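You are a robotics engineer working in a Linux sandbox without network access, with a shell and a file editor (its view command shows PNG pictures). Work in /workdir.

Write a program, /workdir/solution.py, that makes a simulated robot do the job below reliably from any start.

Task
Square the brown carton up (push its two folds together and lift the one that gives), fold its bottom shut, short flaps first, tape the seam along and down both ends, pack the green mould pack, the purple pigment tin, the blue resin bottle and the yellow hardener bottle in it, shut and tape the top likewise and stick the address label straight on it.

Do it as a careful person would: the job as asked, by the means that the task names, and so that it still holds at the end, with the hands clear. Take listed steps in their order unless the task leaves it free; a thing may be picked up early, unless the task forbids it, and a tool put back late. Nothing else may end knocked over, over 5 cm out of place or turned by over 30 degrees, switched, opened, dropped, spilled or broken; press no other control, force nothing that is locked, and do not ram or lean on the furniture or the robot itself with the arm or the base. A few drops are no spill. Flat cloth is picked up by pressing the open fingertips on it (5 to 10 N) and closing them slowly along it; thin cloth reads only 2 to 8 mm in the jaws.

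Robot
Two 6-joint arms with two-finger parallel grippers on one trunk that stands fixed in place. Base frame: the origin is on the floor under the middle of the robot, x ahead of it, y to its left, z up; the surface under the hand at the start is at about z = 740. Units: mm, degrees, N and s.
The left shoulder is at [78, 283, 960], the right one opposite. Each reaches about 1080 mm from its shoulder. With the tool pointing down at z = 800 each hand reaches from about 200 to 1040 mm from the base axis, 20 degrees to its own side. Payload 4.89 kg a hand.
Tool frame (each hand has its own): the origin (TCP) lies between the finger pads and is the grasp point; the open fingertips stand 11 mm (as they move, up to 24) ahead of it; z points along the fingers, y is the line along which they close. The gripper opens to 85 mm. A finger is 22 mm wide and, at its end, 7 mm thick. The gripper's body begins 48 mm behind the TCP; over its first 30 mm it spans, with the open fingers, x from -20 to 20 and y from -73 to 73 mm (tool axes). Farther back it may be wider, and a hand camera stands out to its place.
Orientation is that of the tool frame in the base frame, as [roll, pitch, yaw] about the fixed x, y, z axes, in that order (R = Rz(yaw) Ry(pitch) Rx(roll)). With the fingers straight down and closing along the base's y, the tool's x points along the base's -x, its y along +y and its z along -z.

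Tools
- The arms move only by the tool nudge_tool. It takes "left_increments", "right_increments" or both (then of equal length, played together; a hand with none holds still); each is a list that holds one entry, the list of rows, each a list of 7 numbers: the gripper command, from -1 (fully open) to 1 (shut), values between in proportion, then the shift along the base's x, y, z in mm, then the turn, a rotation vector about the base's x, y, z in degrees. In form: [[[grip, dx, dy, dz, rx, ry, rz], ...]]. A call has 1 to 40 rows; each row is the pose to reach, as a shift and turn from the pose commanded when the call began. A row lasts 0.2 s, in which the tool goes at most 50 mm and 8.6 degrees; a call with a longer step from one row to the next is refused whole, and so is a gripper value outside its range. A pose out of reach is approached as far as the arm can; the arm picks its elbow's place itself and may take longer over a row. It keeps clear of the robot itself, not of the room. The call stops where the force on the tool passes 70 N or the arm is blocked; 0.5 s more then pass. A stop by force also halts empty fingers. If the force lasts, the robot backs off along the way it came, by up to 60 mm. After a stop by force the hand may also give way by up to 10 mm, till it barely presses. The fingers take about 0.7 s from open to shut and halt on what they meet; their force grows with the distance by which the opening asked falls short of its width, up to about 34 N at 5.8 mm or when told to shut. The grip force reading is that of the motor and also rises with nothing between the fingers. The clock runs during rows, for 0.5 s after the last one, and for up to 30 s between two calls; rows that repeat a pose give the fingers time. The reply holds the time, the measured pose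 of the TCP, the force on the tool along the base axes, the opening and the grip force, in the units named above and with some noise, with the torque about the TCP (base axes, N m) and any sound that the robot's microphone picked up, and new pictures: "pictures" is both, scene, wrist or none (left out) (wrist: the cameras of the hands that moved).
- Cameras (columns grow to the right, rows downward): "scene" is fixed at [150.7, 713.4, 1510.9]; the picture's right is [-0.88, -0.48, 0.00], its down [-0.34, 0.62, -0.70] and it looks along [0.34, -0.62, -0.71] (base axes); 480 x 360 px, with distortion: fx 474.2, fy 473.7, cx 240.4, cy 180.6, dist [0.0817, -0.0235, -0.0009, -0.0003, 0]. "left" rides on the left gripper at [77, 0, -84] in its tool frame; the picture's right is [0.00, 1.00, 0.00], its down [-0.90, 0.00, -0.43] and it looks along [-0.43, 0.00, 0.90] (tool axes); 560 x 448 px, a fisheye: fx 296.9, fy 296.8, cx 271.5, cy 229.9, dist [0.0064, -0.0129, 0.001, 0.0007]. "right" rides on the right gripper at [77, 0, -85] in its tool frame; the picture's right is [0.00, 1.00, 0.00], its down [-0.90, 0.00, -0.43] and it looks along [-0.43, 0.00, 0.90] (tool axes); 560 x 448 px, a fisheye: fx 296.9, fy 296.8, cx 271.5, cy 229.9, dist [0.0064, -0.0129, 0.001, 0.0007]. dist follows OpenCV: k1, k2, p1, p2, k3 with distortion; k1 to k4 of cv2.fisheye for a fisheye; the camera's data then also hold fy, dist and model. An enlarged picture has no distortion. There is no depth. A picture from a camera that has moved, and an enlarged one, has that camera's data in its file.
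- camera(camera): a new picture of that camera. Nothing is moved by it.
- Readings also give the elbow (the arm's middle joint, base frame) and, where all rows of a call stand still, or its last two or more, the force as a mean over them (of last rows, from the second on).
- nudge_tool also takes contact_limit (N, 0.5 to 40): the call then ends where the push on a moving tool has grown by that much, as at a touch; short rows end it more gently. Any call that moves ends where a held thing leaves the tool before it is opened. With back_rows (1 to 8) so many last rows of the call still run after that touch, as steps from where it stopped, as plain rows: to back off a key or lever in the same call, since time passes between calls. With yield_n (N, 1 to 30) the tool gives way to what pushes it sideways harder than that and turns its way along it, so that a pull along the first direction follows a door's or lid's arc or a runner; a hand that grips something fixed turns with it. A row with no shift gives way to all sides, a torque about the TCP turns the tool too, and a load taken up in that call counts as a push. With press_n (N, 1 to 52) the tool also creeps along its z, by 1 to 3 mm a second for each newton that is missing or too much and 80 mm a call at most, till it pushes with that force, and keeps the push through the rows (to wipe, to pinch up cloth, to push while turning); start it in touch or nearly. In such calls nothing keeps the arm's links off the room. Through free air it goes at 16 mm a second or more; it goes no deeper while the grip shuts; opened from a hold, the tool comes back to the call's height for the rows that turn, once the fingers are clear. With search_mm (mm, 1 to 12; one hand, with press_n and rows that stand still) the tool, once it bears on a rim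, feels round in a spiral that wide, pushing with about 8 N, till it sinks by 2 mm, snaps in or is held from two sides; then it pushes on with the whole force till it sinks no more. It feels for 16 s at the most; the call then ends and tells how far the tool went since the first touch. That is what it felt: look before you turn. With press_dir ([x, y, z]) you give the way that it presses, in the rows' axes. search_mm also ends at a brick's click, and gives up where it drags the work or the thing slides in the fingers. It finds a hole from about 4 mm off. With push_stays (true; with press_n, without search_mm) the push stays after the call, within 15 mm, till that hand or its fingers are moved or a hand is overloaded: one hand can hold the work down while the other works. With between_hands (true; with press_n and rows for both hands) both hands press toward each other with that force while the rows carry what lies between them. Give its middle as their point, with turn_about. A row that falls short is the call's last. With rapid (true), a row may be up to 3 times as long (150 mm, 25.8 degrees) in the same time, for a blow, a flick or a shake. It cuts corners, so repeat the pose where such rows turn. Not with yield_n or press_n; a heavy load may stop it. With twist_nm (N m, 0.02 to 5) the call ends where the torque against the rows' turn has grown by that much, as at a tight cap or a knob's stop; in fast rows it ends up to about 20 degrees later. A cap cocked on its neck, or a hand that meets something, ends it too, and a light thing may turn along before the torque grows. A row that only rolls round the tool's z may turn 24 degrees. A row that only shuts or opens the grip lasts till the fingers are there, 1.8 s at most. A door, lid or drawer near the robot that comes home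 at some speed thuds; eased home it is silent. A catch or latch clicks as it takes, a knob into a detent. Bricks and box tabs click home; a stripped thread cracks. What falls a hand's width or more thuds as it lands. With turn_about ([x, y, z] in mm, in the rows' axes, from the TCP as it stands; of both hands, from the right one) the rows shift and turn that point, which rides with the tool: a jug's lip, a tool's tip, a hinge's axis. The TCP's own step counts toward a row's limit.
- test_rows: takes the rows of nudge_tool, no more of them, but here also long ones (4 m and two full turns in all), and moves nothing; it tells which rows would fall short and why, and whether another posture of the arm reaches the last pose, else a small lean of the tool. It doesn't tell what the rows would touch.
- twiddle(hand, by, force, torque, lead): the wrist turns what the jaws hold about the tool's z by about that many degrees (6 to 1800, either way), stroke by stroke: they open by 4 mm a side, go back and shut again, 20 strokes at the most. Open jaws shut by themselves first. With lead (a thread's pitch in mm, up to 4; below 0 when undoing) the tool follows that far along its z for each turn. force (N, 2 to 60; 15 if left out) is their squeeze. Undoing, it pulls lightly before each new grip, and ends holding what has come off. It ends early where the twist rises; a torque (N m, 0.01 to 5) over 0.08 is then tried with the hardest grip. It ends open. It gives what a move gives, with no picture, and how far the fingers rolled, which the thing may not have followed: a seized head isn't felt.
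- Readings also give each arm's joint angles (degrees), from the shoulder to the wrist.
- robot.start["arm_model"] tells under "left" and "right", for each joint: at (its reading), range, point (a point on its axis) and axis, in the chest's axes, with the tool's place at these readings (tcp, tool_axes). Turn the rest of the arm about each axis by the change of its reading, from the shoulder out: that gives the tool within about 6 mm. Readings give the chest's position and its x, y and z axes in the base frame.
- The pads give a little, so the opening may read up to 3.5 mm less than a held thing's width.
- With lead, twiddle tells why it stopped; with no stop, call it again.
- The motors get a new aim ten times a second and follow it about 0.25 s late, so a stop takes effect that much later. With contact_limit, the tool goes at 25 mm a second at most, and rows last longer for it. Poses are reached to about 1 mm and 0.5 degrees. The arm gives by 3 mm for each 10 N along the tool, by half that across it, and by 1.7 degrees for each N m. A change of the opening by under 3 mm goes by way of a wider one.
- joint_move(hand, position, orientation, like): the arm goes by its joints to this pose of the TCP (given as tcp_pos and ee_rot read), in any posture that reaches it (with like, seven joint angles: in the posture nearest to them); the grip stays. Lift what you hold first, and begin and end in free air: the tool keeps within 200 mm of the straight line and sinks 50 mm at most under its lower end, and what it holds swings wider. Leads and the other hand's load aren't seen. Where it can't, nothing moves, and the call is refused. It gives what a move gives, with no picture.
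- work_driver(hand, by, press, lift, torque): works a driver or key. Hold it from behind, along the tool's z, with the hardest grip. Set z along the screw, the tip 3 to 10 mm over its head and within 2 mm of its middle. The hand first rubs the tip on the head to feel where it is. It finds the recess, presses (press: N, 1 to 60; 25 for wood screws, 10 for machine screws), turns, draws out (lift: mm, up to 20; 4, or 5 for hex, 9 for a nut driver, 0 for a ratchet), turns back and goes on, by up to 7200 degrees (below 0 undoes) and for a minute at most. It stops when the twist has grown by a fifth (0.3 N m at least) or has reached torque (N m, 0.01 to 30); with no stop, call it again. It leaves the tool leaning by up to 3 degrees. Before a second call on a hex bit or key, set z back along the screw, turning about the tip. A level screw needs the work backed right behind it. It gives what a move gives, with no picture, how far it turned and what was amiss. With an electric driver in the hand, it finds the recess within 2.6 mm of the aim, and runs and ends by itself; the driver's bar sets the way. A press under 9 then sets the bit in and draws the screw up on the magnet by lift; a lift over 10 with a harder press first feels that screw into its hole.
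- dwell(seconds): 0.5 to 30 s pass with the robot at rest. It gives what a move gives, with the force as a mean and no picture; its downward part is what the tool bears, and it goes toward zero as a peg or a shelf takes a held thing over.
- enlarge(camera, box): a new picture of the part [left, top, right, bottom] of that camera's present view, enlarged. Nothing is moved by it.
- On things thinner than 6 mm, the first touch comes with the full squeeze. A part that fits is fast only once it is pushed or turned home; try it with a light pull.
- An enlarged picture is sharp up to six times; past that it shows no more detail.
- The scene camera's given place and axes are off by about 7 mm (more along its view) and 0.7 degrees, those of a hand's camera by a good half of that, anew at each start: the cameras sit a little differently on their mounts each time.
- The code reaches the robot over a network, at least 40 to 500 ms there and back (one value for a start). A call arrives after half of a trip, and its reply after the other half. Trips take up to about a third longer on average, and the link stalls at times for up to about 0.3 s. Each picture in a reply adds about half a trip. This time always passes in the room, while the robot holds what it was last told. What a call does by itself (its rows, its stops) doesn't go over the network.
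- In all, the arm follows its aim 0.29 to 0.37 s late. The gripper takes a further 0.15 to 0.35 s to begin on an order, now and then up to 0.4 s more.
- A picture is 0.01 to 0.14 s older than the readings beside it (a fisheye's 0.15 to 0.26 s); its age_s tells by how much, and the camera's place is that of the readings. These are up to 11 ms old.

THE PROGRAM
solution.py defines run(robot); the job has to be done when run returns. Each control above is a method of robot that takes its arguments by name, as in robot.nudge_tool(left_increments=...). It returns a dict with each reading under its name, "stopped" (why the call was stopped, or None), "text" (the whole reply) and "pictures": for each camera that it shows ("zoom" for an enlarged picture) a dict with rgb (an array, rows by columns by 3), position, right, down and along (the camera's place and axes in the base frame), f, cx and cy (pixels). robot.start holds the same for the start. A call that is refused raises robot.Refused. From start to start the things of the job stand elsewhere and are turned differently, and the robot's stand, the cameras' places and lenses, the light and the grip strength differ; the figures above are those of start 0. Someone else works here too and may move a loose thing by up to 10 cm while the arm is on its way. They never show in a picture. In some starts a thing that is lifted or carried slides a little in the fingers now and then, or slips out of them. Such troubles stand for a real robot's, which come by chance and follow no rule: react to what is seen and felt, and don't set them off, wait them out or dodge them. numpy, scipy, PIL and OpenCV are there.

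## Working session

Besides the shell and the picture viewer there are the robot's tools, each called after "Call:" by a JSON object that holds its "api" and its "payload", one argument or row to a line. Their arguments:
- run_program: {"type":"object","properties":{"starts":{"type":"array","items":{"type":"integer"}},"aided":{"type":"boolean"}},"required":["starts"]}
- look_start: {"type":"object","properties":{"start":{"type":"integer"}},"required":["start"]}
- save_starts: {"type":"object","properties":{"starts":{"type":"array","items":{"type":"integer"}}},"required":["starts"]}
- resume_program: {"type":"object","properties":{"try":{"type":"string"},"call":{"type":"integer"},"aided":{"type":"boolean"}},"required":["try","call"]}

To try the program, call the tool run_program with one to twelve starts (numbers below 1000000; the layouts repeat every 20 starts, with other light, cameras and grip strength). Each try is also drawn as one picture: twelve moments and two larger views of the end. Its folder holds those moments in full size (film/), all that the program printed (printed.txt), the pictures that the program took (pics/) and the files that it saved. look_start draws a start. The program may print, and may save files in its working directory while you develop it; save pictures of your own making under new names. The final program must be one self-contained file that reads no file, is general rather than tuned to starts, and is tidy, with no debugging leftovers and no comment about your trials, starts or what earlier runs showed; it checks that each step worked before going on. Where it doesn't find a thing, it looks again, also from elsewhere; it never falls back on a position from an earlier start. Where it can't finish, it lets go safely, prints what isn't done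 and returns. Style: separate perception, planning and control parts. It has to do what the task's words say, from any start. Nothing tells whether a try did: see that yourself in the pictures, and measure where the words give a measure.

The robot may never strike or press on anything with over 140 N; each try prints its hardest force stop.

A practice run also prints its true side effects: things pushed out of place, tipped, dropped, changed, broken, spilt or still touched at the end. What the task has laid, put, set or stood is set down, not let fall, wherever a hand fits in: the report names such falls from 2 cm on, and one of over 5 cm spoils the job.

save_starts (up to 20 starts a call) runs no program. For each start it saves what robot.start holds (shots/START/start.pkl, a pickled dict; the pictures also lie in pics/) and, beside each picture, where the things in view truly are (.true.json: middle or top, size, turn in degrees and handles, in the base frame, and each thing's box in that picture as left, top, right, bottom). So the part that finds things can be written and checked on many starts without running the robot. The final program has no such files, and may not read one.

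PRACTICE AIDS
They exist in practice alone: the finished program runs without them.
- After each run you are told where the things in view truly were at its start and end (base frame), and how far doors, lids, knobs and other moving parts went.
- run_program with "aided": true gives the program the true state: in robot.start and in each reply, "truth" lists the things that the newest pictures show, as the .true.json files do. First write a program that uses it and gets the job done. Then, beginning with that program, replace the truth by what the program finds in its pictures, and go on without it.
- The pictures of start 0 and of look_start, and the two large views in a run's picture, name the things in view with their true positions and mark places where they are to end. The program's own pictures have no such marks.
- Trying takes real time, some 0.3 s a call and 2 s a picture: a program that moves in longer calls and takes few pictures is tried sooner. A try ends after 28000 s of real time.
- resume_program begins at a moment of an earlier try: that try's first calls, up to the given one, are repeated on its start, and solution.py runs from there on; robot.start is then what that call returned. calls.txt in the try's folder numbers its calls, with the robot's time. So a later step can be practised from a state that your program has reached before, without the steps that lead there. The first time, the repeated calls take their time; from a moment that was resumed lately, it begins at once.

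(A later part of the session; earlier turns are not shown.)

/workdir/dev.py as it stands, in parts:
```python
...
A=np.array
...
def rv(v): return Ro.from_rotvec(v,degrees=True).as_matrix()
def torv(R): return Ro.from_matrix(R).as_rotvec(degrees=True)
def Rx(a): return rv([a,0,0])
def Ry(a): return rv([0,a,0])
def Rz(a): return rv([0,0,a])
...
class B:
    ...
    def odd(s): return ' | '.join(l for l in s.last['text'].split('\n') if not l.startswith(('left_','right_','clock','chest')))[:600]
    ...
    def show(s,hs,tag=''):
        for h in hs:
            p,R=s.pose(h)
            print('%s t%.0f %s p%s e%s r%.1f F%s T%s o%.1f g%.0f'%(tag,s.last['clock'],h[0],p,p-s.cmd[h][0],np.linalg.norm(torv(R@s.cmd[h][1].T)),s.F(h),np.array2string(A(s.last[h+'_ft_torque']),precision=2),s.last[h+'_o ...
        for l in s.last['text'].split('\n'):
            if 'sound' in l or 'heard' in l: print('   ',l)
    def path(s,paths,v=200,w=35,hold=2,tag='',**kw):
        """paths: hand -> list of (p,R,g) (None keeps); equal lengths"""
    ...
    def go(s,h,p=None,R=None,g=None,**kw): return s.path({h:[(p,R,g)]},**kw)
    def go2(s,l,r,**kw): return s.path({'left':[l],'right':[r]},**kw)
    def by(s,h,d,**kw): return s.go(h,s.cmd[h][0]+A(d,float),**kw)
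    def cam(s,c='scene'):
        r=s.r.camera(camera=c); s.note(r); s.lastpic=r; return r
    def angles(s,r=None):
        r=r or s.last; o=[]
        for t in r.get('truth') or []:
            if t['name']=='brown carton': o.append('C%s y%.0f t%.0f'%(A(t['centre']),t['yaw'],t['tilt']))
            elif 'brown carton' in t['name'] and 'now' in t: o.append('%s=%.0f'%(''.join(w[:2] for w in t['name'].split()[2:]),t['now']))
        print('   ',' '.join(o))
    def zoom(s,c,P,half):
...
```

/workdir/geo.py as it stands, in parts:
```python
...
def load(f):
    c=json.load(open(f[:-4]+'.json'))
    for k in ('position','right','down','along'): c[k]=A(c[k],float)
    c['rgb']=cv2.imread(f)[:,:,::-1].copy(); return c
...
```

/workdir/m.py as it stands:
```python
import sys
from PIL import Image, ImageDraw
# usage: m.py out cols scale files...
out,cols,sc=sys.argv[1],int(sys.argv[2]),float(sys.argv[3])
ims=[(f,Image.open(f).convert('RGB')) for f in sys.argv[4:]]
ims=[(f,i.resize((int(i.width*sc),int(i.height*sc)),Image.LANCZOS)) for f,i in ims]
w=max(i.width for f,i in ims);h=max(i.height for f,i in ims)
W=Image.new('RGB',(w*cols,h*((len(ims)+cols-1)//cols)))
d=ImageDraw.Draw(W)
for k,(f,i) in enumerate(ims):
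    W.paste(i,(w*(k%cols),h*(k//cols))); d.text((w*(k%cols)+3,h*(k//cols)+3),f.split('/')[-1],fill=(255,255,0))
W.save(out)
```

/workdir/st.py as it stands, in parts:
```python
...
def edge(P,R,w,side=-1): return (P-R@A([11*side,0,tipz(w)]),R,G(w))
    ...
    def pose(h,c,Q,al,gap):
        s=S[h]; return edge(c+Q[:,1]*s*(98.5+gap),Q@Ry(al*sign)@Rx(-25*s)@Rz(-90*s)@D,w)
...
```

View /workdir/v/a.png

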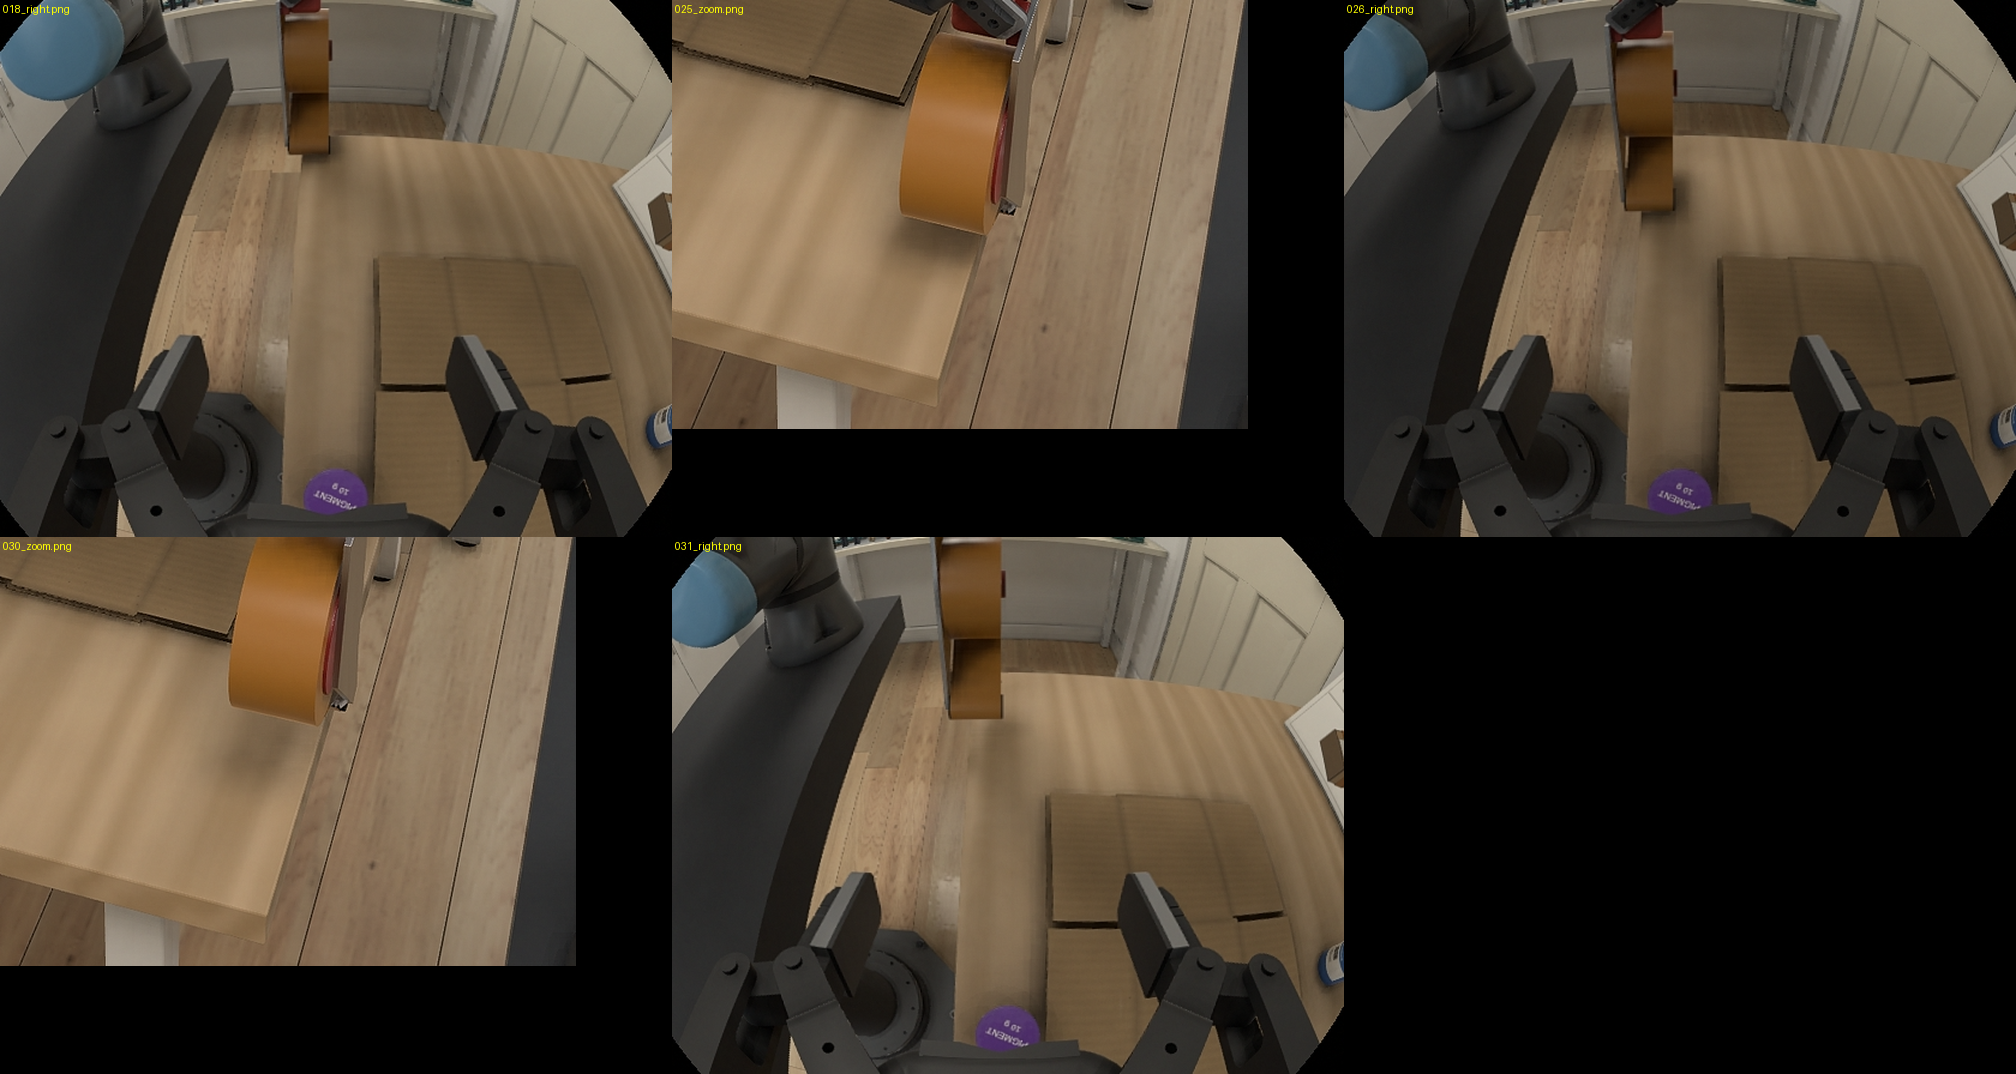

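```bash
cd /workdir
cat > solution.py <<'E'
import sys; sys.path.insert(0,'/workdir')
from st import *
def run(robot):
    b=B(robot); b.verbose=False
    gp=A([-53.5,-18,0.]); gR=Ry(-40)@D
    def gun():
        t=b.truth['red tape gun']; p,R=b.pose('left'); print('   gun',t['centre'],t['yaw'],t['tilt'],'in tool',R.T@(A(t['centre'])-p))
    ro=A([141.5,-51,0.])
    def at(p,Qg): return (A(p,float)+Qg@(gp-ro),Qg@gR,1.)
    Qg=Ry(90)
    b.go2(at([460,140,800],Qg),(A([330,-130,880.]),Rz(-25)@Rx(45)@Rz(-90)@D,-1.),hold=0)
    b.go('left',*at([460,140,768],Qg),hold=4)
    b.by('left',[0,0,-30],contact_limit=4,v=20); b.show(['left'],'touch'); print(b.odd())
    b.by('left',[0,0,-4],hold=4); b.show(['left'],'press'); b.cam('right')
    for i in range(5): b.by('left',[0,-20,0],v=40,hold=3); b.show(['left'],'drag'); 
    b.zoom('scene',[460,100,760],60); r=b.cam('right'); gun(); b.angles(r)
    print([t['name'] for t in r['truth'] if 'brown' not in t['name']])
    b.by('left',[0,0,15],v=40,hold=3); b.show(['left'],'up')
    b.by('left',[0,0,25],v=40,hold=3); b.show(['left'],'up'); b.zoom('scene',[460,100,760],60); b.cam('right'); print(b.odd())
E
```

```text
(no output)
```

Call:
{"api": "resume_program", "payload": {
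  "try": "014_start3",
  "call": 8,
  "aided": true
}}

```text
start 3: the program crashed; ended at 17 s after 1 calls; force stops 0; side effects: parcel tape gun is still touched; picture: runs/016_start3/film.png
truly, at the start (base frame, mm): brown carton middle [484.0, 70.0, 742.0], turned -93.0 degrees; green mould pack middle [357.0, -225.0, 761.0], turned -91.0 degrees; brown carton inside top [440.0, 72.0, 808.0], turned -93.0 degrees; purple pigment tin middle [335.0, -40.0, 756.0], turned 156.0 degrees; blue resin bottle middle [656.0, -36.0, 780.0], turned -128.0 degrees; yellow hardener bottle middle [556.0, -219.0, 775.0], turned -7.0 degrees; address label middle [655.0, -194.0, 815.0], turned -86.0 degrees; upper cottage storey middle [535.0, -308.0, 767.0], turned -110.0 degrees; red cottage roof middle [632.0, -338.0, 771.0], turned -90.0 degrees; lower cottage storey middle [457.0, -353.0, 763.0], turned -75.0 degrees; red tape gun middle [503.0, 263.0, 769.0], turned 3.0 degrees; label feeder middle [735.0, -189.0, 808.0], turned -86.0 degrees; garden base middle [532.0, -538.0, 753.0], turned -90.0 degrees; red turret top middle [382.0, -293.0, 754.0], turned -90.0 degrees; brown carton left top flap middle [566.0, 96.0, 748.0], turned to 0.0 degrees (shut 90.0, open 0.0); battery tea light middle [372.0, -373.0, 757.0], turned -90.0 degrees
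truly, at the end (base frame, mm): brown carton middle [484.0, 70.0, 742.0], turned -93.0 degrees; green mould pack middle [357.0, -225.0, 761.0], turned -91.0 degrees; brown carton inside top [440.0, 72.0, 808.0], turned -93.0 degrees; purple pigment tin middle [335.0, -40.0, 756.0], turned 156.0 degrees; blue resin bottle middle [656.0, -36.0, 780.0], turned -128.0 degrees; yellow hardener bottle middle [556.0, -219.0, 775.0], turned -7.0 degrees; address label middle [655.0, -194.0, 815.0], turned -86.0 degrees; red tape gun middle [479.0, 208.0, 955.0], turned 2.0 degrees; brown carton back bottom flap middle [393.0, -55.0, 750.0], turned to 0.0 degrees (shut 90.0, open 0.0); brown carton back wall middle [477.0, -60.0, 750.0], turned to 178.0 degrees (shut 90.0, open 0.0); red turret top middle [382.0, -293.0, 754.0], turned -90.0 degrees; brown carton back top flap middle [561.0, -64.0, 750.0], turned to 0.0 degrees (shut 90.0, open 0.0); brown carton front bottom flap middle [400.0, 75.0, 742.0], turned to 0.0 degrees (shut 90.0, open 0.0); brown carton left wall middle [486.0, 100.0, 748.0], turned to 2.0 degrees (shut 90.0, open 0.0); brown carton left bottom flap middle [406.0, 104.0, 748.0], turned to 0.0 degrees (shut 90.0, open 0.0); lower cottage storey middle [457.0, -353.0, 763.0], turned -75.0 degrees
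truly, parts that move: brown carton left top flap turns from 90 (shut) to 0 (open) degrees: 0 at the start, 0 to 0 on the way, 0 at the end; brown carton right wall turns from 90 (shut) to 0 (open) degrees: 2 at the start, 2 to 2 on the way, 2 at the end; brown carton back wall turns from 90 (shut) to 0 (open) degrees: 178 at the start, 178 to 178 on the way, 178 at the end; brown carton right top flap turns from 90 (shut) to 0 (open) degrees: -0 at the start, -0 to -0 on the way, -0 at the end; brown carton back top flap turns from 90 (shut) to 0 (open) degrees: 0 at the start, 0 to 0 on the way, 0 at the end; brown carton right bottom flap turns from 90 (shut) to 0 (open) degrees: -0 at the start, -0 to -0 on the way, -0 at the end; brown carton back bottom flap turns from 90 (shut) to 0 (open) degrees: 0 at the start, 0 to 0 on the way, 0 at the end; brown carton front top flap turns from 90 (shut) to 0 (open) degrees: 0 at the start, 0 to 0 on the way, 0 at the end
DESYNC left 20 18 [10.1, 13.3, 0.0, 93.2, 75.1, 84.7, 9.4] right hand out of reach, approached as far as the arm can: row 12 (row 12: the arm would meet the robot's body; short by 6.0 mm and 4.0 degrees) | left joints allow a turn about the tool's z of: [180.0, -160.0] | right joints allow a turn about the tool's z of: [80.0, -260.0]
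Traceback (most recent call last):
  File "solution.py", line 11, in run
    b.go2(at([460,140,800],Qg),(A([330,-130,880.]),Rz(-25)@Rx(45)@Rz(-90)@D,-1.),hold=0)
    ~~~~~^^^^^^^^^^^^^^^^^^^^^^^^^^^^^^^^^^^^^^^^^^^^^^^^^^^^^^^^^^^^^^^^^^^^^^^^^^^^^^^
  File "/workdir/dev.py", line 66, in go2
    def go2(s,l,r,**kw): return s.path({'left':[l],'right':[r]},**kw)
                                ~~~~~~^^^^^^^^^^^^^^^^^^^^^^^^^^^^^^^
  File "/workdir/dev.py", line 60, in path
    if e>25 or er>10: print('DESYNC',h,round(e),round(er),s.last[h+'_joint angles'],s.odd()); raise SystemError('desync')
                                                                                              ^^^^^^^^^^^^^^^^^^^^^^^^^^^
SystemError: desync
```

```bash
cd /workdir; python3 m.py v/a.png 3 1 $(ls runs/016_start3/pics/*.png | tail -n 5)
```

```text
(no output)
```

View /workdir/v/a.png

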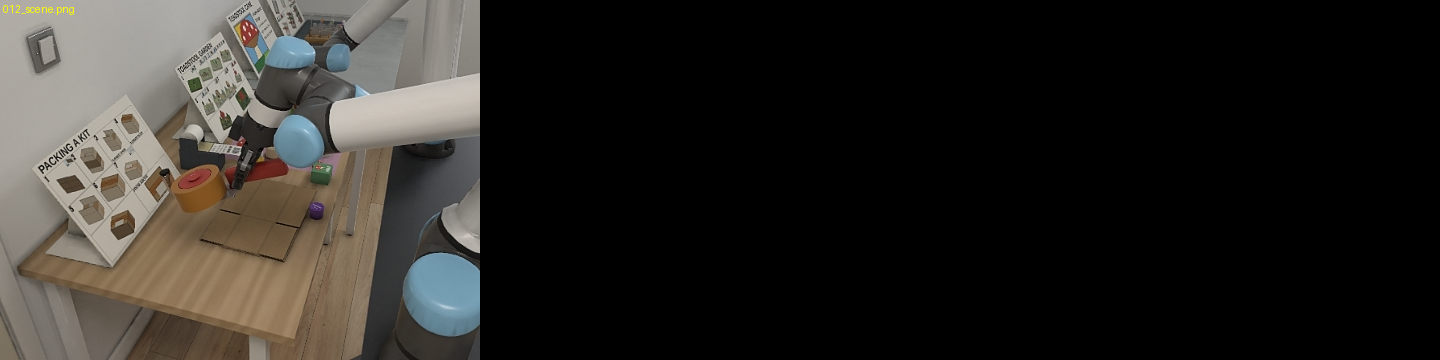

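```bash
cd /workdir
sed -i 's/(A(\[330,-130,880.\]),Rz(-25)@Rx(45)@Rz(-90)@D,-1.)/(A([540,-90,870.]),Rz(20)@Rx(45)@Rz(-90)@D,-1.)/' solution.py
```

```text
(no output)
```

Call:
{"api": "resume_program", "payload": {
  "try": "014_start3",
  "call": 8,
  "aided": true
}}

```text
start 3: the program ran to its end; ended at 39 s after 16 calls; force stops 0; side effects: parcel tape gun is still touched; picture: runs/017_start3/film.png
truly, at the start (base frame, mm): brown carton middle [484.0, 70.0, 742.0], turned -93.0 degrees; green mould pack middle [357.0, -225.0, 761.0], turned -91.0 degrees; brown carton inside top [440.0, 72.0, 808.0], turned -93.0 degrees; purple pigment tin middle [335.0, -40.0, 756.0], turned 156.0 degrees; blue resin bottle middle [656.0, -36.0, 780.0], turned -128.0 degrees; yellow hardener bottle middle [556.0, -219.0, 775.0], turned -7.0 degrees; address label middle [655.0, -194.0, 815.0], turned -86.0 degrees; upper cottage storey middle [535.0, -308.0, 767.0], turned -110.0 degrees; red cottage roof middle [632.0, -338.0, 771.0], turned -90.0 degrees; lower cottage storey middle [457.0, -353.0, 763.0], turned -75.0 degrees; red tape gun middle [503.0, 263.0, 769.0], turned 3.0 degrees; label feeder middle [735.0, -189.0, 808.0], turned -86.0 degrees; garden base middle [532.0, -538.0, 753.0], turned -90.0 degrees; red turret top middle [382.0, -293.0, 754.0], turned -90.0 degrees; brown carton left top flap middle [566.0, 96.0, 748.0], turned to 0.0 degrees (shut 90.0, open 0.0); battery tea light middle [372.0, -373.0, 757.0], turned -90.0 degrees
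truly, at the end (base frame, mm): brown carton middle [484.0, 70.0, 742.0], turned -93.0 degrees; green mould pack middle [357.0, -225.0, 761.0], turned -91.0 degrees; brown carton inside top [440.0, 72.0, 808.0], turned -93.0 degrees; purple pigment tin middle [335.0, -40.0, 756.0], turned 156.0 degrees; blue resin bottle middle [656.0, -36.0, 780.0], turned -128.0 degrees; yellow hardener bottle middle [556.0, -219.0, 775.0], turned -7.0 degrees; address label middle [655.0, -194.0, 815.0], turned -86.0 degrees; red tape gun middle [466.0, 91.0, 939.0], turned 88.0 degrees; brown carton back top flap middle [561.0, -64.0, 750.0], turned to 0.0 degrees (shut 90.0, open 0.0); brown carton back wall middle [477.0, -60.0, 750.0], turned to 178.0 degrees (shut 90.0, open 0.0); brown carton back bottom flap middle [393.0, -55.0, 750.0], turned to 0.0 degrees (shut 90.0, open 0.0); brown carton front top flap middle [568.0, 65.0, 742.0], turned to 0.0 degrees (shut 90.0, open 0.0); brown carton left top flap middle [566.0, 96.0, 748.0], turned to 0.0 degrees (shut 90.0, open 0.0); brown carton left wall middle [486.0, 100.0, 748.0], turned to 2.0 degrees (shut 90.0, open 0.0); label feeder middle [735.0, -189.0, 808.0], turned -86.0 degrees; upper cottage storey middle [535.0, -308.0, 767.0], turned -110.0 degrees
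truly, parts that move: brown carton left top flap turns from 90 (shut) to 0 (open) degrees: 0 at the start, 0 to 0 on the way, 0 at the end; brown carton right wall turns from 90 (shut) to 0 (open) degrees: 2 at the start, 2 to 2 on the way, 2 at the end; brown carton back wall turns from 90 (shut) to 0 (open) degrees: 178 at the start, 178 to 178 on the way, 178 at the end; brown carton right top flap turns from 90 (shut) to 0 (open) degrees: -0 at the start, -0 to -0 on the way, -0 at the end; brown carton back top flap turns from 90 (shut) to 0 (open) degrees: 0 at the start, 0 to 0 on the way, 0 at the end; brown carton right bottom flap turns from 90 (shut) to 0 (open) degrees: -0 at the start, -0 to -0 on the way, -0 at the end; brown carton back bottom flap turns from 90 (shut) to 0 (open) degrees: 0 at the start, 0 to 0 on the way, 0 at the end; brown carton front top flap turns from 90 (shut) to 0 (open) degrees: 0 at the start, 0 to 0 on the way, 0 at the end
touch t21 l p[461.6 173.  955.1] e[0. 0. 0.] r0.0 F[ 0.  -0.5 -4.1] T[-0.09  0.05 -0.01] o21.9 g26
left joints allow a turn about the tool's z of: [180.0, -160.0] | stopped in row 4 (left hand): the force on the tool changed by as much as was asked; the commanded pose now lies on the row's line, as far along as the tool got
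press t22 l p[462.7 172.5 954.8] e[ 1.1 -0.5  3.7] r0.2 F[-0.8  1.2  5.5] T[-0.19  0.11 -0.01] o21.9 g26
drag t25 l p[463.5 154.8 955.3] e[1.9 1.8 4.2] r0.1 F[-0.2  1.5  9.2] T[-0.13  0.05 -0.02] o21.9 g26
drag t27 l p[463.3 133.6 956.1] e[1.7 0.6 5. ] r0.1 F[ 0.1  2.  12.6] T[-0.1   0.01 -0.04] o21.9 g26
drag t29 l p[463.7 113.4 956.9] e[2.1 0.4 5.8] r0.2 F[ 0.1  2.7 14.7] T[-0.16  0.01  0.  ] o21.9 g26
drag t31 l p[463.8  93.  957.3] e[2.2 0.  6.2] r0.2 F[ 0.2  2.4 15.1] T[-0.13 -0.03  0.  ] o21.9 g26
drag t33 l p[463.6  72.6 958.5] e[ 2.  -0.4  7.4] r0.2 F[ 0.1  2.5 15.2] T[-0.1  -0.05 -0.03] o21.9 g26
   gun [467.0, 90.0, 905.0] 37.0 90 in tool [-43.   17.3  32.1]
    C[484.  70. 742.] y-93 t0 batofl=0 bawa=178 babofl=0 frtofl=0 lewa=2 lebofl=0 letofl=0 frbofl=0
['green mould pack', 'purple pigment tin', 'blue resin bottle', 'yellow hardener bottle', 'address label', 'red tape gun']
up t36 l p[462.9  73.2 967.5] e[1.3 0.2 1.4] r0.0 F[-0.1 -0.2 -3.8] T[-0.04 -0.02  0.  ] o21.9 g26
up t38 l p[463.   73.2 991.6] e[1.4 0.2 0.5] r0.0 F[-0.  -0.1 -3.9] T[-0.08  0.02 -0.01] o21.9 g26
left joints allow a turn about the tool's z of: [180.0, -160.0]
```

```bash
cd /workdir; python3 m.py v/a.png 3 1 $(ls runs/017_start3/pics/*.png | tail -n 5)
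```

```text
(no output)
```

View /workdir/v/a.png

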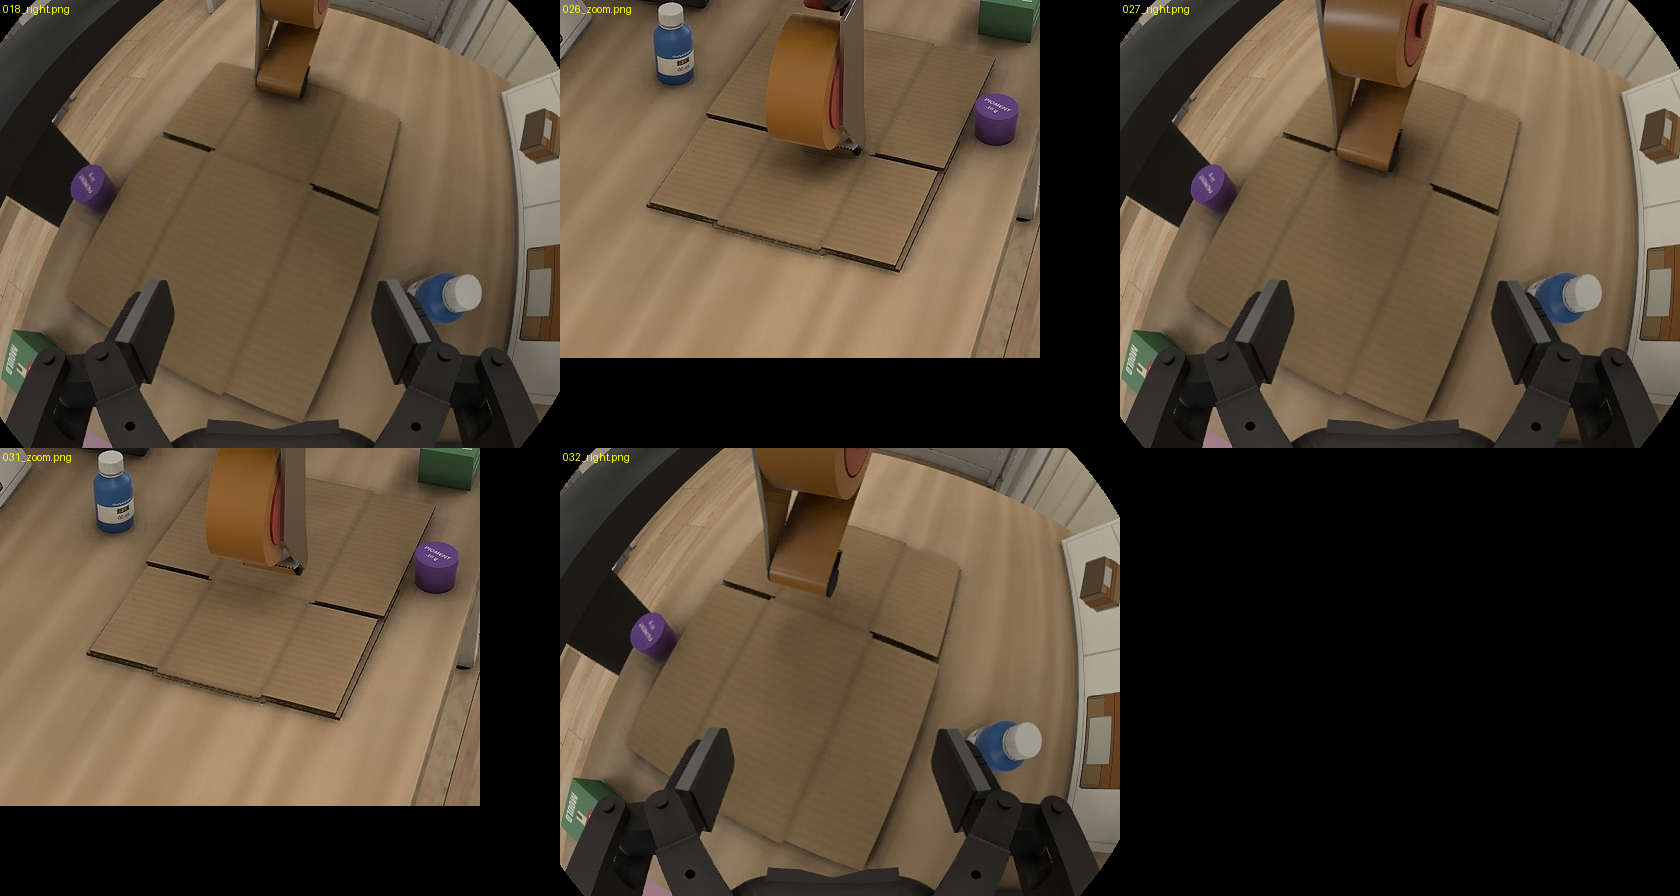

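```bash
cd /workdir
cat > solution.py <<'E'
import sys; sys.path.insert(0,'/workdir')
from st import *
def run(robot):
    b=B(robot); rng=np.random.default_rng(1); out=[]
    for k in range(220):
        hs=[('left',),('right',),H][k%3]; kw={}; rec={}
        for h in hs:
            s=S[h]; p0,R0=b.cmd[h]
            if len(hs)==1: p=A([rng.uniform(150,420),s*rng.uniform(-100,420),rng.uniform(760,1050)])
            else: p=A([rng.uniform(380,560),s*rng.uniform(-40,100),rng.uniform(820,1000)])
            R=Ry(rng.uniform(-60,50))@Rx(-s*rng.uniform(-20,60))@Rz(rng.uniform(-120,120))@D
            r=torv(R@R0.T)
            kw[h+'_increments']=[[[-1.,*map(float,(p-p0)*i/40),*map(float,r*i/40)] for i in range(1,41)]]; rec[h]=(p,R)
        r=robot.test_rows(**kw); out.append((rec,r['text']))
        if k<5: print(r['text'][:420],[x for x in r if r[x] is not None])
    pickle.dump((b.cmd,robot.start['arm_model'],out),open('probe.pkl','wb')); print(time.time()-b.t0)
E
```

```text
(no output)
```

Call:
{"api": "run_program", "payload": {
  "starts": [3],
  "aided": true
}}

```text
start 3: the program ran to its end; ended at 52 s after 220 calls; force stops 0; side effects: none; picture: runs/018_start3/film.png
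truly, at the start (base frame, mm): brown carton middle [484.0, 70.0, 742.0], turned -93.0 degrees; green mould pack middle [357.0, -225.0, 761.0], turned -91.0 degrees; brown carton inside top [440.0, 72.0, 808.0], turned -93.0 degrees; purple pigment tin middle [335.0, -40.0, 756.0], turned 156.0 degrees; blue resin bottle middle [656.0, -36.0, 780.0], turned -128.0 degrees; yellow hardener bottle middle [556.0, -219.0, 775.0], turned -7.0 degrees; address label middle [655.0, -194.0, 815.0], turned -86.0 degrees; upper cottage storey middle [535.0, -308.0, 767.0], turned -110.0 degrees; red cottage roof middle [632.0, -338.0, 771.0], turned -90.0 degrees; lower cottage storey middle [457.0, -353.0, 763.0], turned -75.0 degrees; red tape gun middle [503.0, 263.0, 769.0], turned 3.0 degrees; label feeder middle [735.0, -189.0, 808.0], turned -86.0 degrees; garden base middle [532.0, -538.0, 753.0], turned -90.0 degrees; red turret top middle [382.0, -293.0, 754.0], turned -90.0 degrees; brown carton left top flap middle [566.0, 96.0, 748.0], turned to 0.0 degrees (shut 90.0, open 0.0); battery tea light middle [372.0, -373.0, 757.0], turned -90.0 degrees
truly, at the end (base frame, mm): brown carton middle [484.0, 70.0, 742.0], turned -93.0 degrees; green mould pack middle [357.0, -225.0, 761.0], turned -91.0 degrees; brown carton inside top [440.0, 72.0, 808.0], turned -93.0 degrees; purple pigment tin middle [335.0, -40.0, 756.0], turned 156.0 degrees; blue resin bottle middle [656.0, -36.0, 780.0], turned -128.0 degrees; yellow hardener bottle middle [556.0, -219.0, 775.0], turned -7.0 degrees; address label middle [655.0, -194.0, 815.0], turned -86.0 degrees; upper cottage storey middle [535.0, -308.0, 767.0], turned -110.0 degrees; red cottage roof middle [632.0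, -338.0, 771.0], turned -90.0 degrees; lower cottage storey middle [457.0, -353.0, 763.0], turned -75.0 degrees; red tape gun middle [503.0, 263.0, 769.0], turned 3.0 degrees; label feeder middle [735.0, -189.0, 808.0], turned -86.0 degrees; garden base middle [532.0, -538.0, 753.0], turned -90.0 degrees; red turret top middle [382.0, -293.0, 754.0], turned -90.0 degrees; brown carton left top flap middle [566.0, 96.0, 748.0], turned to 0.0 degrees (shut 90.0, open 0.0); battery tea light middle [372.0, -373.0, 757.0], turned -90.0 degrees
truly, parts that move: brown carton left top flap turns from 90 (shut) to 0 (open) degrees: 0 at the start, 0 to 0 on the way, 0 at the end
every row is in reach ['text', 'every row is in reach', 'truth', 'pictures']
right hand would fall short: row 33, 34, 35, 36, 37, 38, 39, 40 (row 33: the arm would meet the robot's body; short by 4.0 mm and 1.0 degrees; another posture of the arm reaches the last pose) ['text', 'right hand would fall short', 'truth', 'pictures']
every row is in reach ['text', 'every row is in reach', 'truth', 'pictures']
every row is in reach ['text', 'every row is in reach', 'truth', 'pictures']
every row is in reach ['text', 'every row is in reach', 'truth', 'pictures']
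154.9088819026947
```

```bash
cd /workdir; cat > ur.py <<'E'
from dev import *
S={'left':1,'right':-1}
LO=A([-170,-95,2,-66,-170,-175.]); HI=A([170,112,164,273,170,175.])
dot=lambda a,b:(a*b).sum(-1)
def ik(h,P,R,flip=1):
    """P (...,3), R (...,3,3) -> q (...,6), capsules dict"""
    s=S[h]; z=R[...,2]; c=P-242.1*z; base=A([60,420.*s,960]); d=c-base
    psi=np.arctan2(d[...,1],d[...,0])+s*np.arcsin(np.clip(134/np.hypot(d[...,0],d[...,1]),-1,1))
    hd=np.stack([np.cos(psi),np.sin(psi),0*psi],-1); n=np.stack([-np.sin(psi),np.cos(psi),0*psi],-1)
    a=np.cross(z,n); a=flip*a/(np.linalg.norm(a,axis=-1,keepdims=True)+1e-9)
    w=d-100*a; u,v=dot(w,hd),w[...,2]; L=np.hypot(u,v)
    q3=np.arccos(np.clip((L*L-425**2-392**2)/(2*425*392),-1,1)); q1=np.arctan2(u,v)-np.arctan2(392*np.sin(q3),425+392*np.cos(q3))
    q4=q1+q3+np.pi/2-np.arctan2(dot(a,hd),a[...,2]); q4=(q4+np.radians(76))%(2*np.pi)-np.radians(76)
    q5=np.pi/2+s*np.arctan2(dot(z,n),dot(z,np.cross(n,a))); q5=(q5+np.pi)%(2*np.pi)-np.pi
    x=R[...,0]; q6=-s*np.arctan2(dot(np.cross(-a,x),z),dot(-a,x))
    q=np.degrees(np.stack([-s*psi,q1,q3,q4,q5,q6],-1))
    Z=A([0,0,1.]); i=-s*n; base=base+0*P
    el=base+425*(hd*np.sin(q1)[...,None]+Z*np.cos(q1)[...,None]); w1=base+hd*u[...,None]+Z*v[...,None]; y=R[...,1]
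    caps=dict(column=(base-Z*160,base+Z*10,62),shoulder=(base,base+i*148,62),upper=(base+i*138,el+i*138,52),elbow=(el+i*148,el+i*7,60),fore=(el+i*7,w1+i*7,42),
      w1=(w1-i*8,w1+i*70,42),w2=(w1+i*134-a*15,w1+i*134+a*50,42),w3=(c-z*15,P-z*100,40),cam=(P+x*40-z*105,P+x*82-z*98,22),knuckle=(P-y*50-z*60,P+y*50-z*60,22),finger=(P-z*50,P+z*10,12))
    return q,caps
def segd(A1,A2):
    (a,b,r),(c,d,r2)=A1,A2
    u=b-a; v=d-c; w=a-c; uu,vv,uv,uw,vw=dot(u,u),dot(v,v),dot(u,v),dot(u,w),dot(v,w)
    s=np.clip((uv*vw-vv*uw)/(uu*vv-uv*uv+1e-6),0,1); t=np.clip((vw+s*uv)/vv,0,1); s=np.clip((t*uv-uw)/uu,0,1)
    return np.linalg.norm(w+u*s[...,None]-v*t[...,None],axis=-1)-r-r2
SELF=[(a,b) for a in('column','shoulder','upper') for b in('w1','w2','w3','cam','knuckle','finger')]+[('fore',b) for b in('w3','cam','knuckle','finger')]+[('w1','cam'),('column','fore')]
def selfgap(c): return np.stack([segd(c[a],c[b]) for a,b in SELF],-1)
def mutual(c1,c2): 
    K=[(a,b) for a in c1 for b in c2]; return np.stack([segd(c1[a],c2[b]) for a,b in K],-1),K
def margin(q): return np.minimum(q-LO,HI-q)
E
cat > /tmp/an.py <<'E'
import sys; sys.path.insert(0,'/workdir')
from ur import *; import re
cmd,M,out=pickle.load(open('/workdir/runs/018_start3/probe.pkl','rb'))
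print(ik('left',A([529.1,419,879.4]),__import__('kin').fk('left',[-21.6,7.5,123.6,127.5,80.6,-112.0])[1])[0], ik('right',A([469.6,-119.4,898.6]),__import__('kin').fk('right',[27.5,10,133.7,170.7,103.5,24.2])[1])[0])
ok=[]
for rec,t in out:
    m=re.search(r'(\w+) hand would fall short.*?\(row (\d+): ([^;]*)',t); k=int(m[2]) if m else 40
    C={};Q={}
    for h in H:
        p0,R0=cmd[h]; p,R=rec.get(h,cmd[h]); Q[h],C[h]=ik(h,p0+(p-p0)*k/40,rv(torv(R@R0.T)*k/40)@R0)
    g,K=mutual(C['left'],C['right'])
    if m:
        h=m[1]; sg=selfgap(C[h]); low=min((min(a[2],b[2])-r-800,n,round(min(a[0],b[0])-r)) for n,(a,b,r) in C[h].items() if n not in('column',))
        print(h[0],m[3][-22:],Q[h].round(),'self %.0f'%sg.min(),'-'.join(SELF[sg.argmin()]),'mut %.0f'%g.min(),'-'.join(K[g.argmin()]) if g.min()<60 else '', (round(low[0]),*low[1:]) if low[0]<30 else '')
    else:
        for h in rec: sg=selfgap(C[h]); ok.append((round(sg.min()),SELF[sg.argmin()]))
        ok.append((round(g.min()),K[g.argmin()]))
print(sorted(ok)[:22])
E
python3 /tmp/an.py
```

```text
[ -21.6    7.5  123.6  127.4   80.6 -112. ] [ 27.5  10.  133.6 170.6 103.5  24.2]
r  meet the robot's body [  1.   3. 160. 209.  58. -10.] self 32 shoulder-w2 mut 389  
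l  meet the robot's body [  8.  22. 161. 241.  62. 103.] self 28 shoulder-w2 mut 365  
l uld meet the other arm [ 38.  20. 115. 176. 105. -16.] self 71 w1-cam mut -7 w2-w3 
l  meet the robot's body [-16. -36. 151.  91.  67. -31.] self -3 shoulder-cam mut 427  
l uld meet the other arm [ 38.  36. 117. 197. 117.  88.] self 69 fore-w3 mut -39 w3-knuckle 
l  meet the robot's body [-63. -59. 139.  66.  66. -91.] self 40 shoulder-finger mut 208  
r  meet the robot's body [-20.   1. 161. 140.  46.   9.] self 23 upper-w2 mut 433  (-5, 'finger', 301)
l  meet the robot's body [ -9. -20. 161. 148.  81. -13.] self 18 upper-w2 mut 422  (8, 'finger', 294)
r  meet the robot's body [ 38.  -6. 159. 192.  67.  15.] self 32 shoulder-w2 mut 238  
l  meet the robot's body [ 41.   4. 144. 145.  86. -13.] self 79 fore-w3 mut 281  (-20, 'finger', 189)
l uld meet the other arm [ 38.  21. 114. 136. 114. -55.] self 53 w1-cam mut -22 w3-knuckle 
l  meet the robot's body [  4.   0. 161. 203.  89.  78.] self 23 shoulder-w2 mut 421  
r  meet the robot's body [ 18.  21. 159. 212.  44.  98.] self 34 shoulder-w2 mut 291  
r uld meet the other arm [ 28.   0. 123. 144. 103. -33.] self 71 w1-cam mut -2 w3-w2 
l  meet the robot's body [ -49.  -36.  144.   70.   61. -125.] self 14 shoulder-knuckle mut 314  
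r  meet the robot's body [ 18.  -9. 160. 156.  67.  98.] self 25 upper-w2 mut 316  (3, 'finger', 207)
l  meet the robot's body [-34. -23. 160. 148.  57. -55.] self 24 upper-w2 mut 376  
r  meet the robot's body [ -58.  -12.  146.   88.   71. -109.] self 23 shoulder-knuckle mut 418  
l  meet the robot's body [ -32.  -32.  157.   98.   62. -123.] self 13 shoulder-knuckle mut 367  
l  meet the robot's body [-18. -40. 153. 103.  85. -78.] self 24 shoulder-knuckle mut 429  
r  meet the robot's body [ 74.  30. 123. 149. 139.  11.] self 44 w1-cam mut 81  (-12, 'knuckle', 143)
r  meet the robot's body [-16. -67. 156.  93.  64. -87.] self 9 shoulder-knuckle mut 415  
l  meet the robot's body [  7. -38. 159. 125.  64.  39.] self 34 upper-w2 mut 359  
r  meet the robot's body [ 23.   7. 160. 192. 123. -35.] self 30 shoulder-w2 mut 406  
l  meet the robot's body [-46. -62. 141.  60.  55.   2.] self 13 shoulder-knuckle mut 269  
l  meet the robot's body [-50. -63. 143.  43.  50.   8.] self 13 shoulder-knuckle mut 244  
l  meet the robot's body [ -51.  -18.  144.   82.   69. -124.] self 25 shoulder-knuckle mut 380  
l  meet the robot's body [  2. -42. 161. 155.  88.  47.] self 21 upper-w2 mut 421  
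r  meet the robot's body [ -26.  -55.  160.  121.   71. -100.] self 29 upper-w2 mut 376  
l  meet the robot's body [-43. -54. 158.  98.  72. -83.] self 4 shoulder-knuckle mut 295  
r  meet the robot's body [-27. -18. 161. 144.  48. -61.] self 19 upper-w2 mut 385  
l  meet the robot's body [  1.  -1. 160. 212.  45. -61.] self 27 shoulder-w2 mut 387  
r  meet the robot's body [ -68.  -35.  159.   89.   48. -165.] self 25 shoulder-knuckle mut 295  
l  meet the robot's body [-22. -34. 160. 111.  56. -71.] self 32 upper-w2 mut 404  
r  meet the robot's body [-15. -12. 161. 148.  28.  -3.] self 18 upper-w2 mut 409  
l  meet the robot's body [ -6. -31. 160. 130.  57.  60.] self 29 upper-w2 mut 382  
r  meet the robot's body [-10. -49. 159. 140.  54. -37.] self 29 upper-w2 mut 424  
r pose from this posture [ -63.  -84.  139.   52.   52. -130.] self 36 shoulder-cam mut 136  
l  meet the robot's body [-47.  -7. 134.  68.  79.  52.] self 37 shoulder-finger mut 440  
r  meet the robot's body [-47. -52. 160.  72.  35. -24.] self 11 shoulder-cam mut 267  
l  meet the robot's body [ 11. -21. 161. 171.  78.  38.] self 21 upper-w2 mut 383  
r  meet the robot's body [-10. -19. 160. 178.  80.  24.] self 25 upper-w2 mut 419  
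l  meet the robot's body [ 46.  50. 146. 251.  97.  57.] self 48 fore-w3 mut 265  (-19, 'knuckle', 251)
r  meet the robot's body [-34. -34. 161. 128.  39.  58.] self 22 upper-w2 mut 344  
l  meet the robot's body [ -45.  -78.  155.   64.   46. -121.] self -5 shoulder-cam mut 247  
l uld meet the other arm [ 26.  26. 104. 115.  92. -41.] self 80 fore-w3 mut -18 w3-knuckle (11, 'finger', 462)
l  meet the robot's body [ -6. -45. 159. 121.  89.  46.] self 32 upper-w2 mut 421  
l  meet the robot's body [ -1. -44. 160. 134.  97.  78.] self 27 upper-w2 mut 421  
l uld meet the other arm [ 30.  21.  87. 104.  99. 123.] self 78 fore-w3 mut -45 cam-w3 
l uld meet the other arm [ 25.  14.  91.  98.  94. 108.] self 79 fore-w3 mut -7 cam-w3 
r  meet the robot's body [  4. -30. 160. 123.  63. -40.] self 31 upper-w2 mut 370  
l uld meet the other arm [ 30.  25. 105. 123.  88. -77.] self 80 fore-w3 mut -4 w3-finger (26, 'finger', 456)
r  meet the robot's body [-17. -34. 159. 139.  95. -29.] self 30 upper-w2 mut 406  
r  meet the robot's body [ 17.  -7. 159. 197.  54.  -1.] self 33 shoulder-w2 mut 315  
l uld meet the other arm [ 14.  24. 104. 121.  59. -54.] self 74 fore-w3 mut -11 knuckle-w3 
l  meet the robot's body [-37. -61. 150.  92.  65. -46.] self 12 shoulder-cam mut 326  
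l uld meet the other arm [ 40.  16. 123. 180. 119.  56.] self 68 fore-w3 mut -15 cam-w3 
r  meet the robot's body [-19.  -9. 161. 183.  69.  -9.] self 18 shoulder-w2 mut 409  
[(-42, ('knuckle', 'w3')), (-35, ('w3', 'knuckle')), (-30, ('cam', 'knuckle')), (-30, ('knuckle', 'knuckle')), (-29, ('knuckle', 'cam')), (-28, ('knuckle', 'w3')), (-24, ('cam', 'finger')), (-24, ('w3', 'cam')), (-23, ('finger', 'knuckle')), (-20, ('w3', 'knuckle')), (-17, ('knuckle', 'w3')), (-6, ('cam', 'finger')), (-6, ('knuckle', 'cam')), (-5, ('knuckle', 'knuckle')), (4, ('cam', 'knuckle')), (5, ('cam', 'knuckle')), (5, ('knuckle', 'finger')), (9, ('finger', 'knuckle')), (9, ('knuckle', 'w3')), (12, ('knuckle', 'knuckle')), (12, ('knuckle', 'w3')), (17, ('finger', 'finger'))]
```

```bash
cd /workdir
cat > /tmp/an.py <<'E'
import sys; sys.path.insert(0,'/workdir')
from ur import *; from st import edge,Z
def ok(h,P,R):
    q,c=ik(h,P,R); return (q[2]<156)&(margin(q).min()>4)&(selfgap(c)[:18].min()>42)&(selfgap(c).min()>10)&(abs(q[4]-90)<78)
for tilt in (25,40):
 print('tilt',tilt)
 for x in (380,430,480,530):
  o=[]
  for y in (0,70,140,210):
    good=[al for al in range(-90,91,5) if all(ok(h,*edge(A([x,y+S[h]*98.5,810.]),Ry(al)@Rx(-tilt*S[h])@Rz(-90*S[h])@D,60)[:2]) for h in H)]
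    o.append((min(good),max(good),len(good)-(max(good)-min(good))//5-1) if good else None)
  print(x,o)
# gun
ro=A([141.5,-51,0.]); gp=A([-53.5,-18,0.])
for h in H:
  for nm,gR in (('R',Ry(-40)@D),('F',Ry(-45)@Rz(180)@D)):
    print(h,nm,'pick',[ik(h,A(p)+gp,gR)[0].round().astype(int).tolist() for p in ([380,260,769.],[450,400,769.],[560,300,769.])])
    for tr in range(0,360,30):
        Qt=Rz(tr+90)@Ry(90); res=[]
        for s,z,tau in ((-107,-50,0),(-107,12,0),(0,12,30),(107,12,60),(107,-55,60),(107,-55,30)):
            Qg=Qt@Rz(-tau*-1); p=A([450,80,880+z])+Rz(tr)@A([s,0,0])
            P=p+Qg@(gp-ro); q,c=ik(h,P,Qg@gR); res.append((q,ok(h,P,Qg@gR),c['w3'][0]))
        q=A([r[0] for r in res]); cont=abs(np.diff(q,axis=0)).max()<100
        if cont and all(r[1] for r in res): print('  travel',tr,'q5',q[:,4].round(),'q6',q[:,5].round(),'q3max',q[:,2].max().round(),'wrist',res[0][2].round(),res[4][2].round())
E
python3 /tmp/an.py
```

```text
tilt 25
380 [(-80, 90, -10), (-10, 90, 0), (-5, 90, 0), (-5, 90, 0)]
430 [(-90, 90, -5), (-25, 90, 0), (-20, 90, 0), (-15, 90, 0)]
480 [(-65, 90, 0), (-55, 90, 0), (-35, 90, 0), (-90, 90, -11)]
530 [(-70, 90, 0), (-65, 90, 0), (-60, 90, 0), (-90, 90, -4)]
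tilt 40
380 [(-90, 90, -13), (-5, 90, 0), (-5, 90, 0), (-10, 90, 0)]
430 [(-90, 90, -5), (-20, 90, 0), (-20, 90, 0), (-20, 90, 0)]
480 [(-60, 90, 0), (-60, 90, 0), (-35, 90, 0), (-35, 90, 0)]
530 [(-70, 90, 0), (-65, 90, 0), (-70, 90, 0), (-75, 90, 0)]
left R pick [[18, 64, 166, 268, 102, 14], [-35, 84, 170, -71, 69, -28], [1, 42, 148, 230, 91, 1]]
  travel 0 q5 [40. 40. 39. 39. 39. 39.] q6 [97. 97. 93. 91. 91. 93.] q3max 142.0 wrist [ 310.  277. 1190.] [ 852.  277. 1034.]
  travel 30 q5 [67. 67. 34. 27. 27. 34.] q6 [159. 159. 133. 108. 108. 124.] q3max 144.0 wrist [ 230.  181. 1190.] [ 700.  452. 1034.]
  travel 180 q5 [129. 129. 137. 137. 137. 131.] q6 [-43. -43.  -8.  45.  45.   2.] q3max 107.0 wrist [ 590. -117. 1190.] [  48. -117. 1034.]
  travel 210 q5 [116. 116. 119. 117. 117. 112.] q6 [-24. -24.  15.  56.  56.  21.] q3max 72.0 wrist [ 670.  -21. 1190.] [ 200. -292. 1034.]
left F pick [[20, 73, 164, 280, 104, -165], [-39, 101, 169, -52, 63, 150], [1, 48, 148, 241, 91, -179]]
  travel 0 q5 [46. 46. 43. 43. 43. 44.] q6 [-79. -79. -85. -88. -88. -86.] q3max 140.0 wrist [ 310.  262. 1207.] [ 867.  262. 1042.]
  travel 30 q5 [69. 69. 38. 31. 31. 38.] q6 [-22. -22. -49. -73. -73. -58.] q3max 141.0 wrist [ 238.  167. 1207.] [ 720.  446. 1042.]
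  travel 60 q5 [102. 102.  47.  23.  23.  41.] q6 [ 12.  12.  -6. -50. -50. -25.] q3max 137.0 wrist [ 223.   50. 1207.] [ 501.  532. 1042.]
  travel 150 q5 [134. 134. 142. 159. 159. 142.] q6 [106. 106. 118. 161. 161. 129.] q3max 156.0 wrist [ 480. -147. 1207.] [  -2.  131. 1042.]
right R pick [[69, 49, 93, 159, 127, 63], [68, 65, 57, 140, 127, 62], [57, 59, 73, 156, 123, 50]]
  travel 150 q5 [ 59.  59. 101. 142. 142. 112.] q6 [149. 149. 150. 140. 140. 159.] q3max 121.0 wrist [ 473. -161. 1190.] [   3.  111. 1034.]
  travel 180 q5 [ 43.  43.  62. 101. 101.  71.] q6 [117. 117. 122. 118. 118. 129.] q3max 144.0 wrist [ 590. -117. 1190.] [  48. -117. 1034.]
  travel 240 q5 [48. 48. 39. 39. 39. 44.] q6 [ 49.  49.  19. -42. -42.   7.] q3max 134.0 wrist [ 691.  103. 1190.] [ 419. -367. 1034.]
right F pick [[70, 51, 93, 163, 132, -117], [69, 67, 58, 144, 131, -119], [58, 61, 73, 162, 127, -131]]
  travel 120 q5 [ 86.  86. 131. 159. 159. 136.] q6 [-4. -4.  3. 17. 17. 13.] q3max 126.0 wrist [ 363. -132. 1207.] [  84.  350. 1042.]
  travel 180 q5 [ 48.  48.  68. 109. 109.  77.] q6 [-64. -64. -58. -60. -60. -50.] q3max 143.0 wrist [ 590. -102. 1207.] [  33. -102. 1042.]
```

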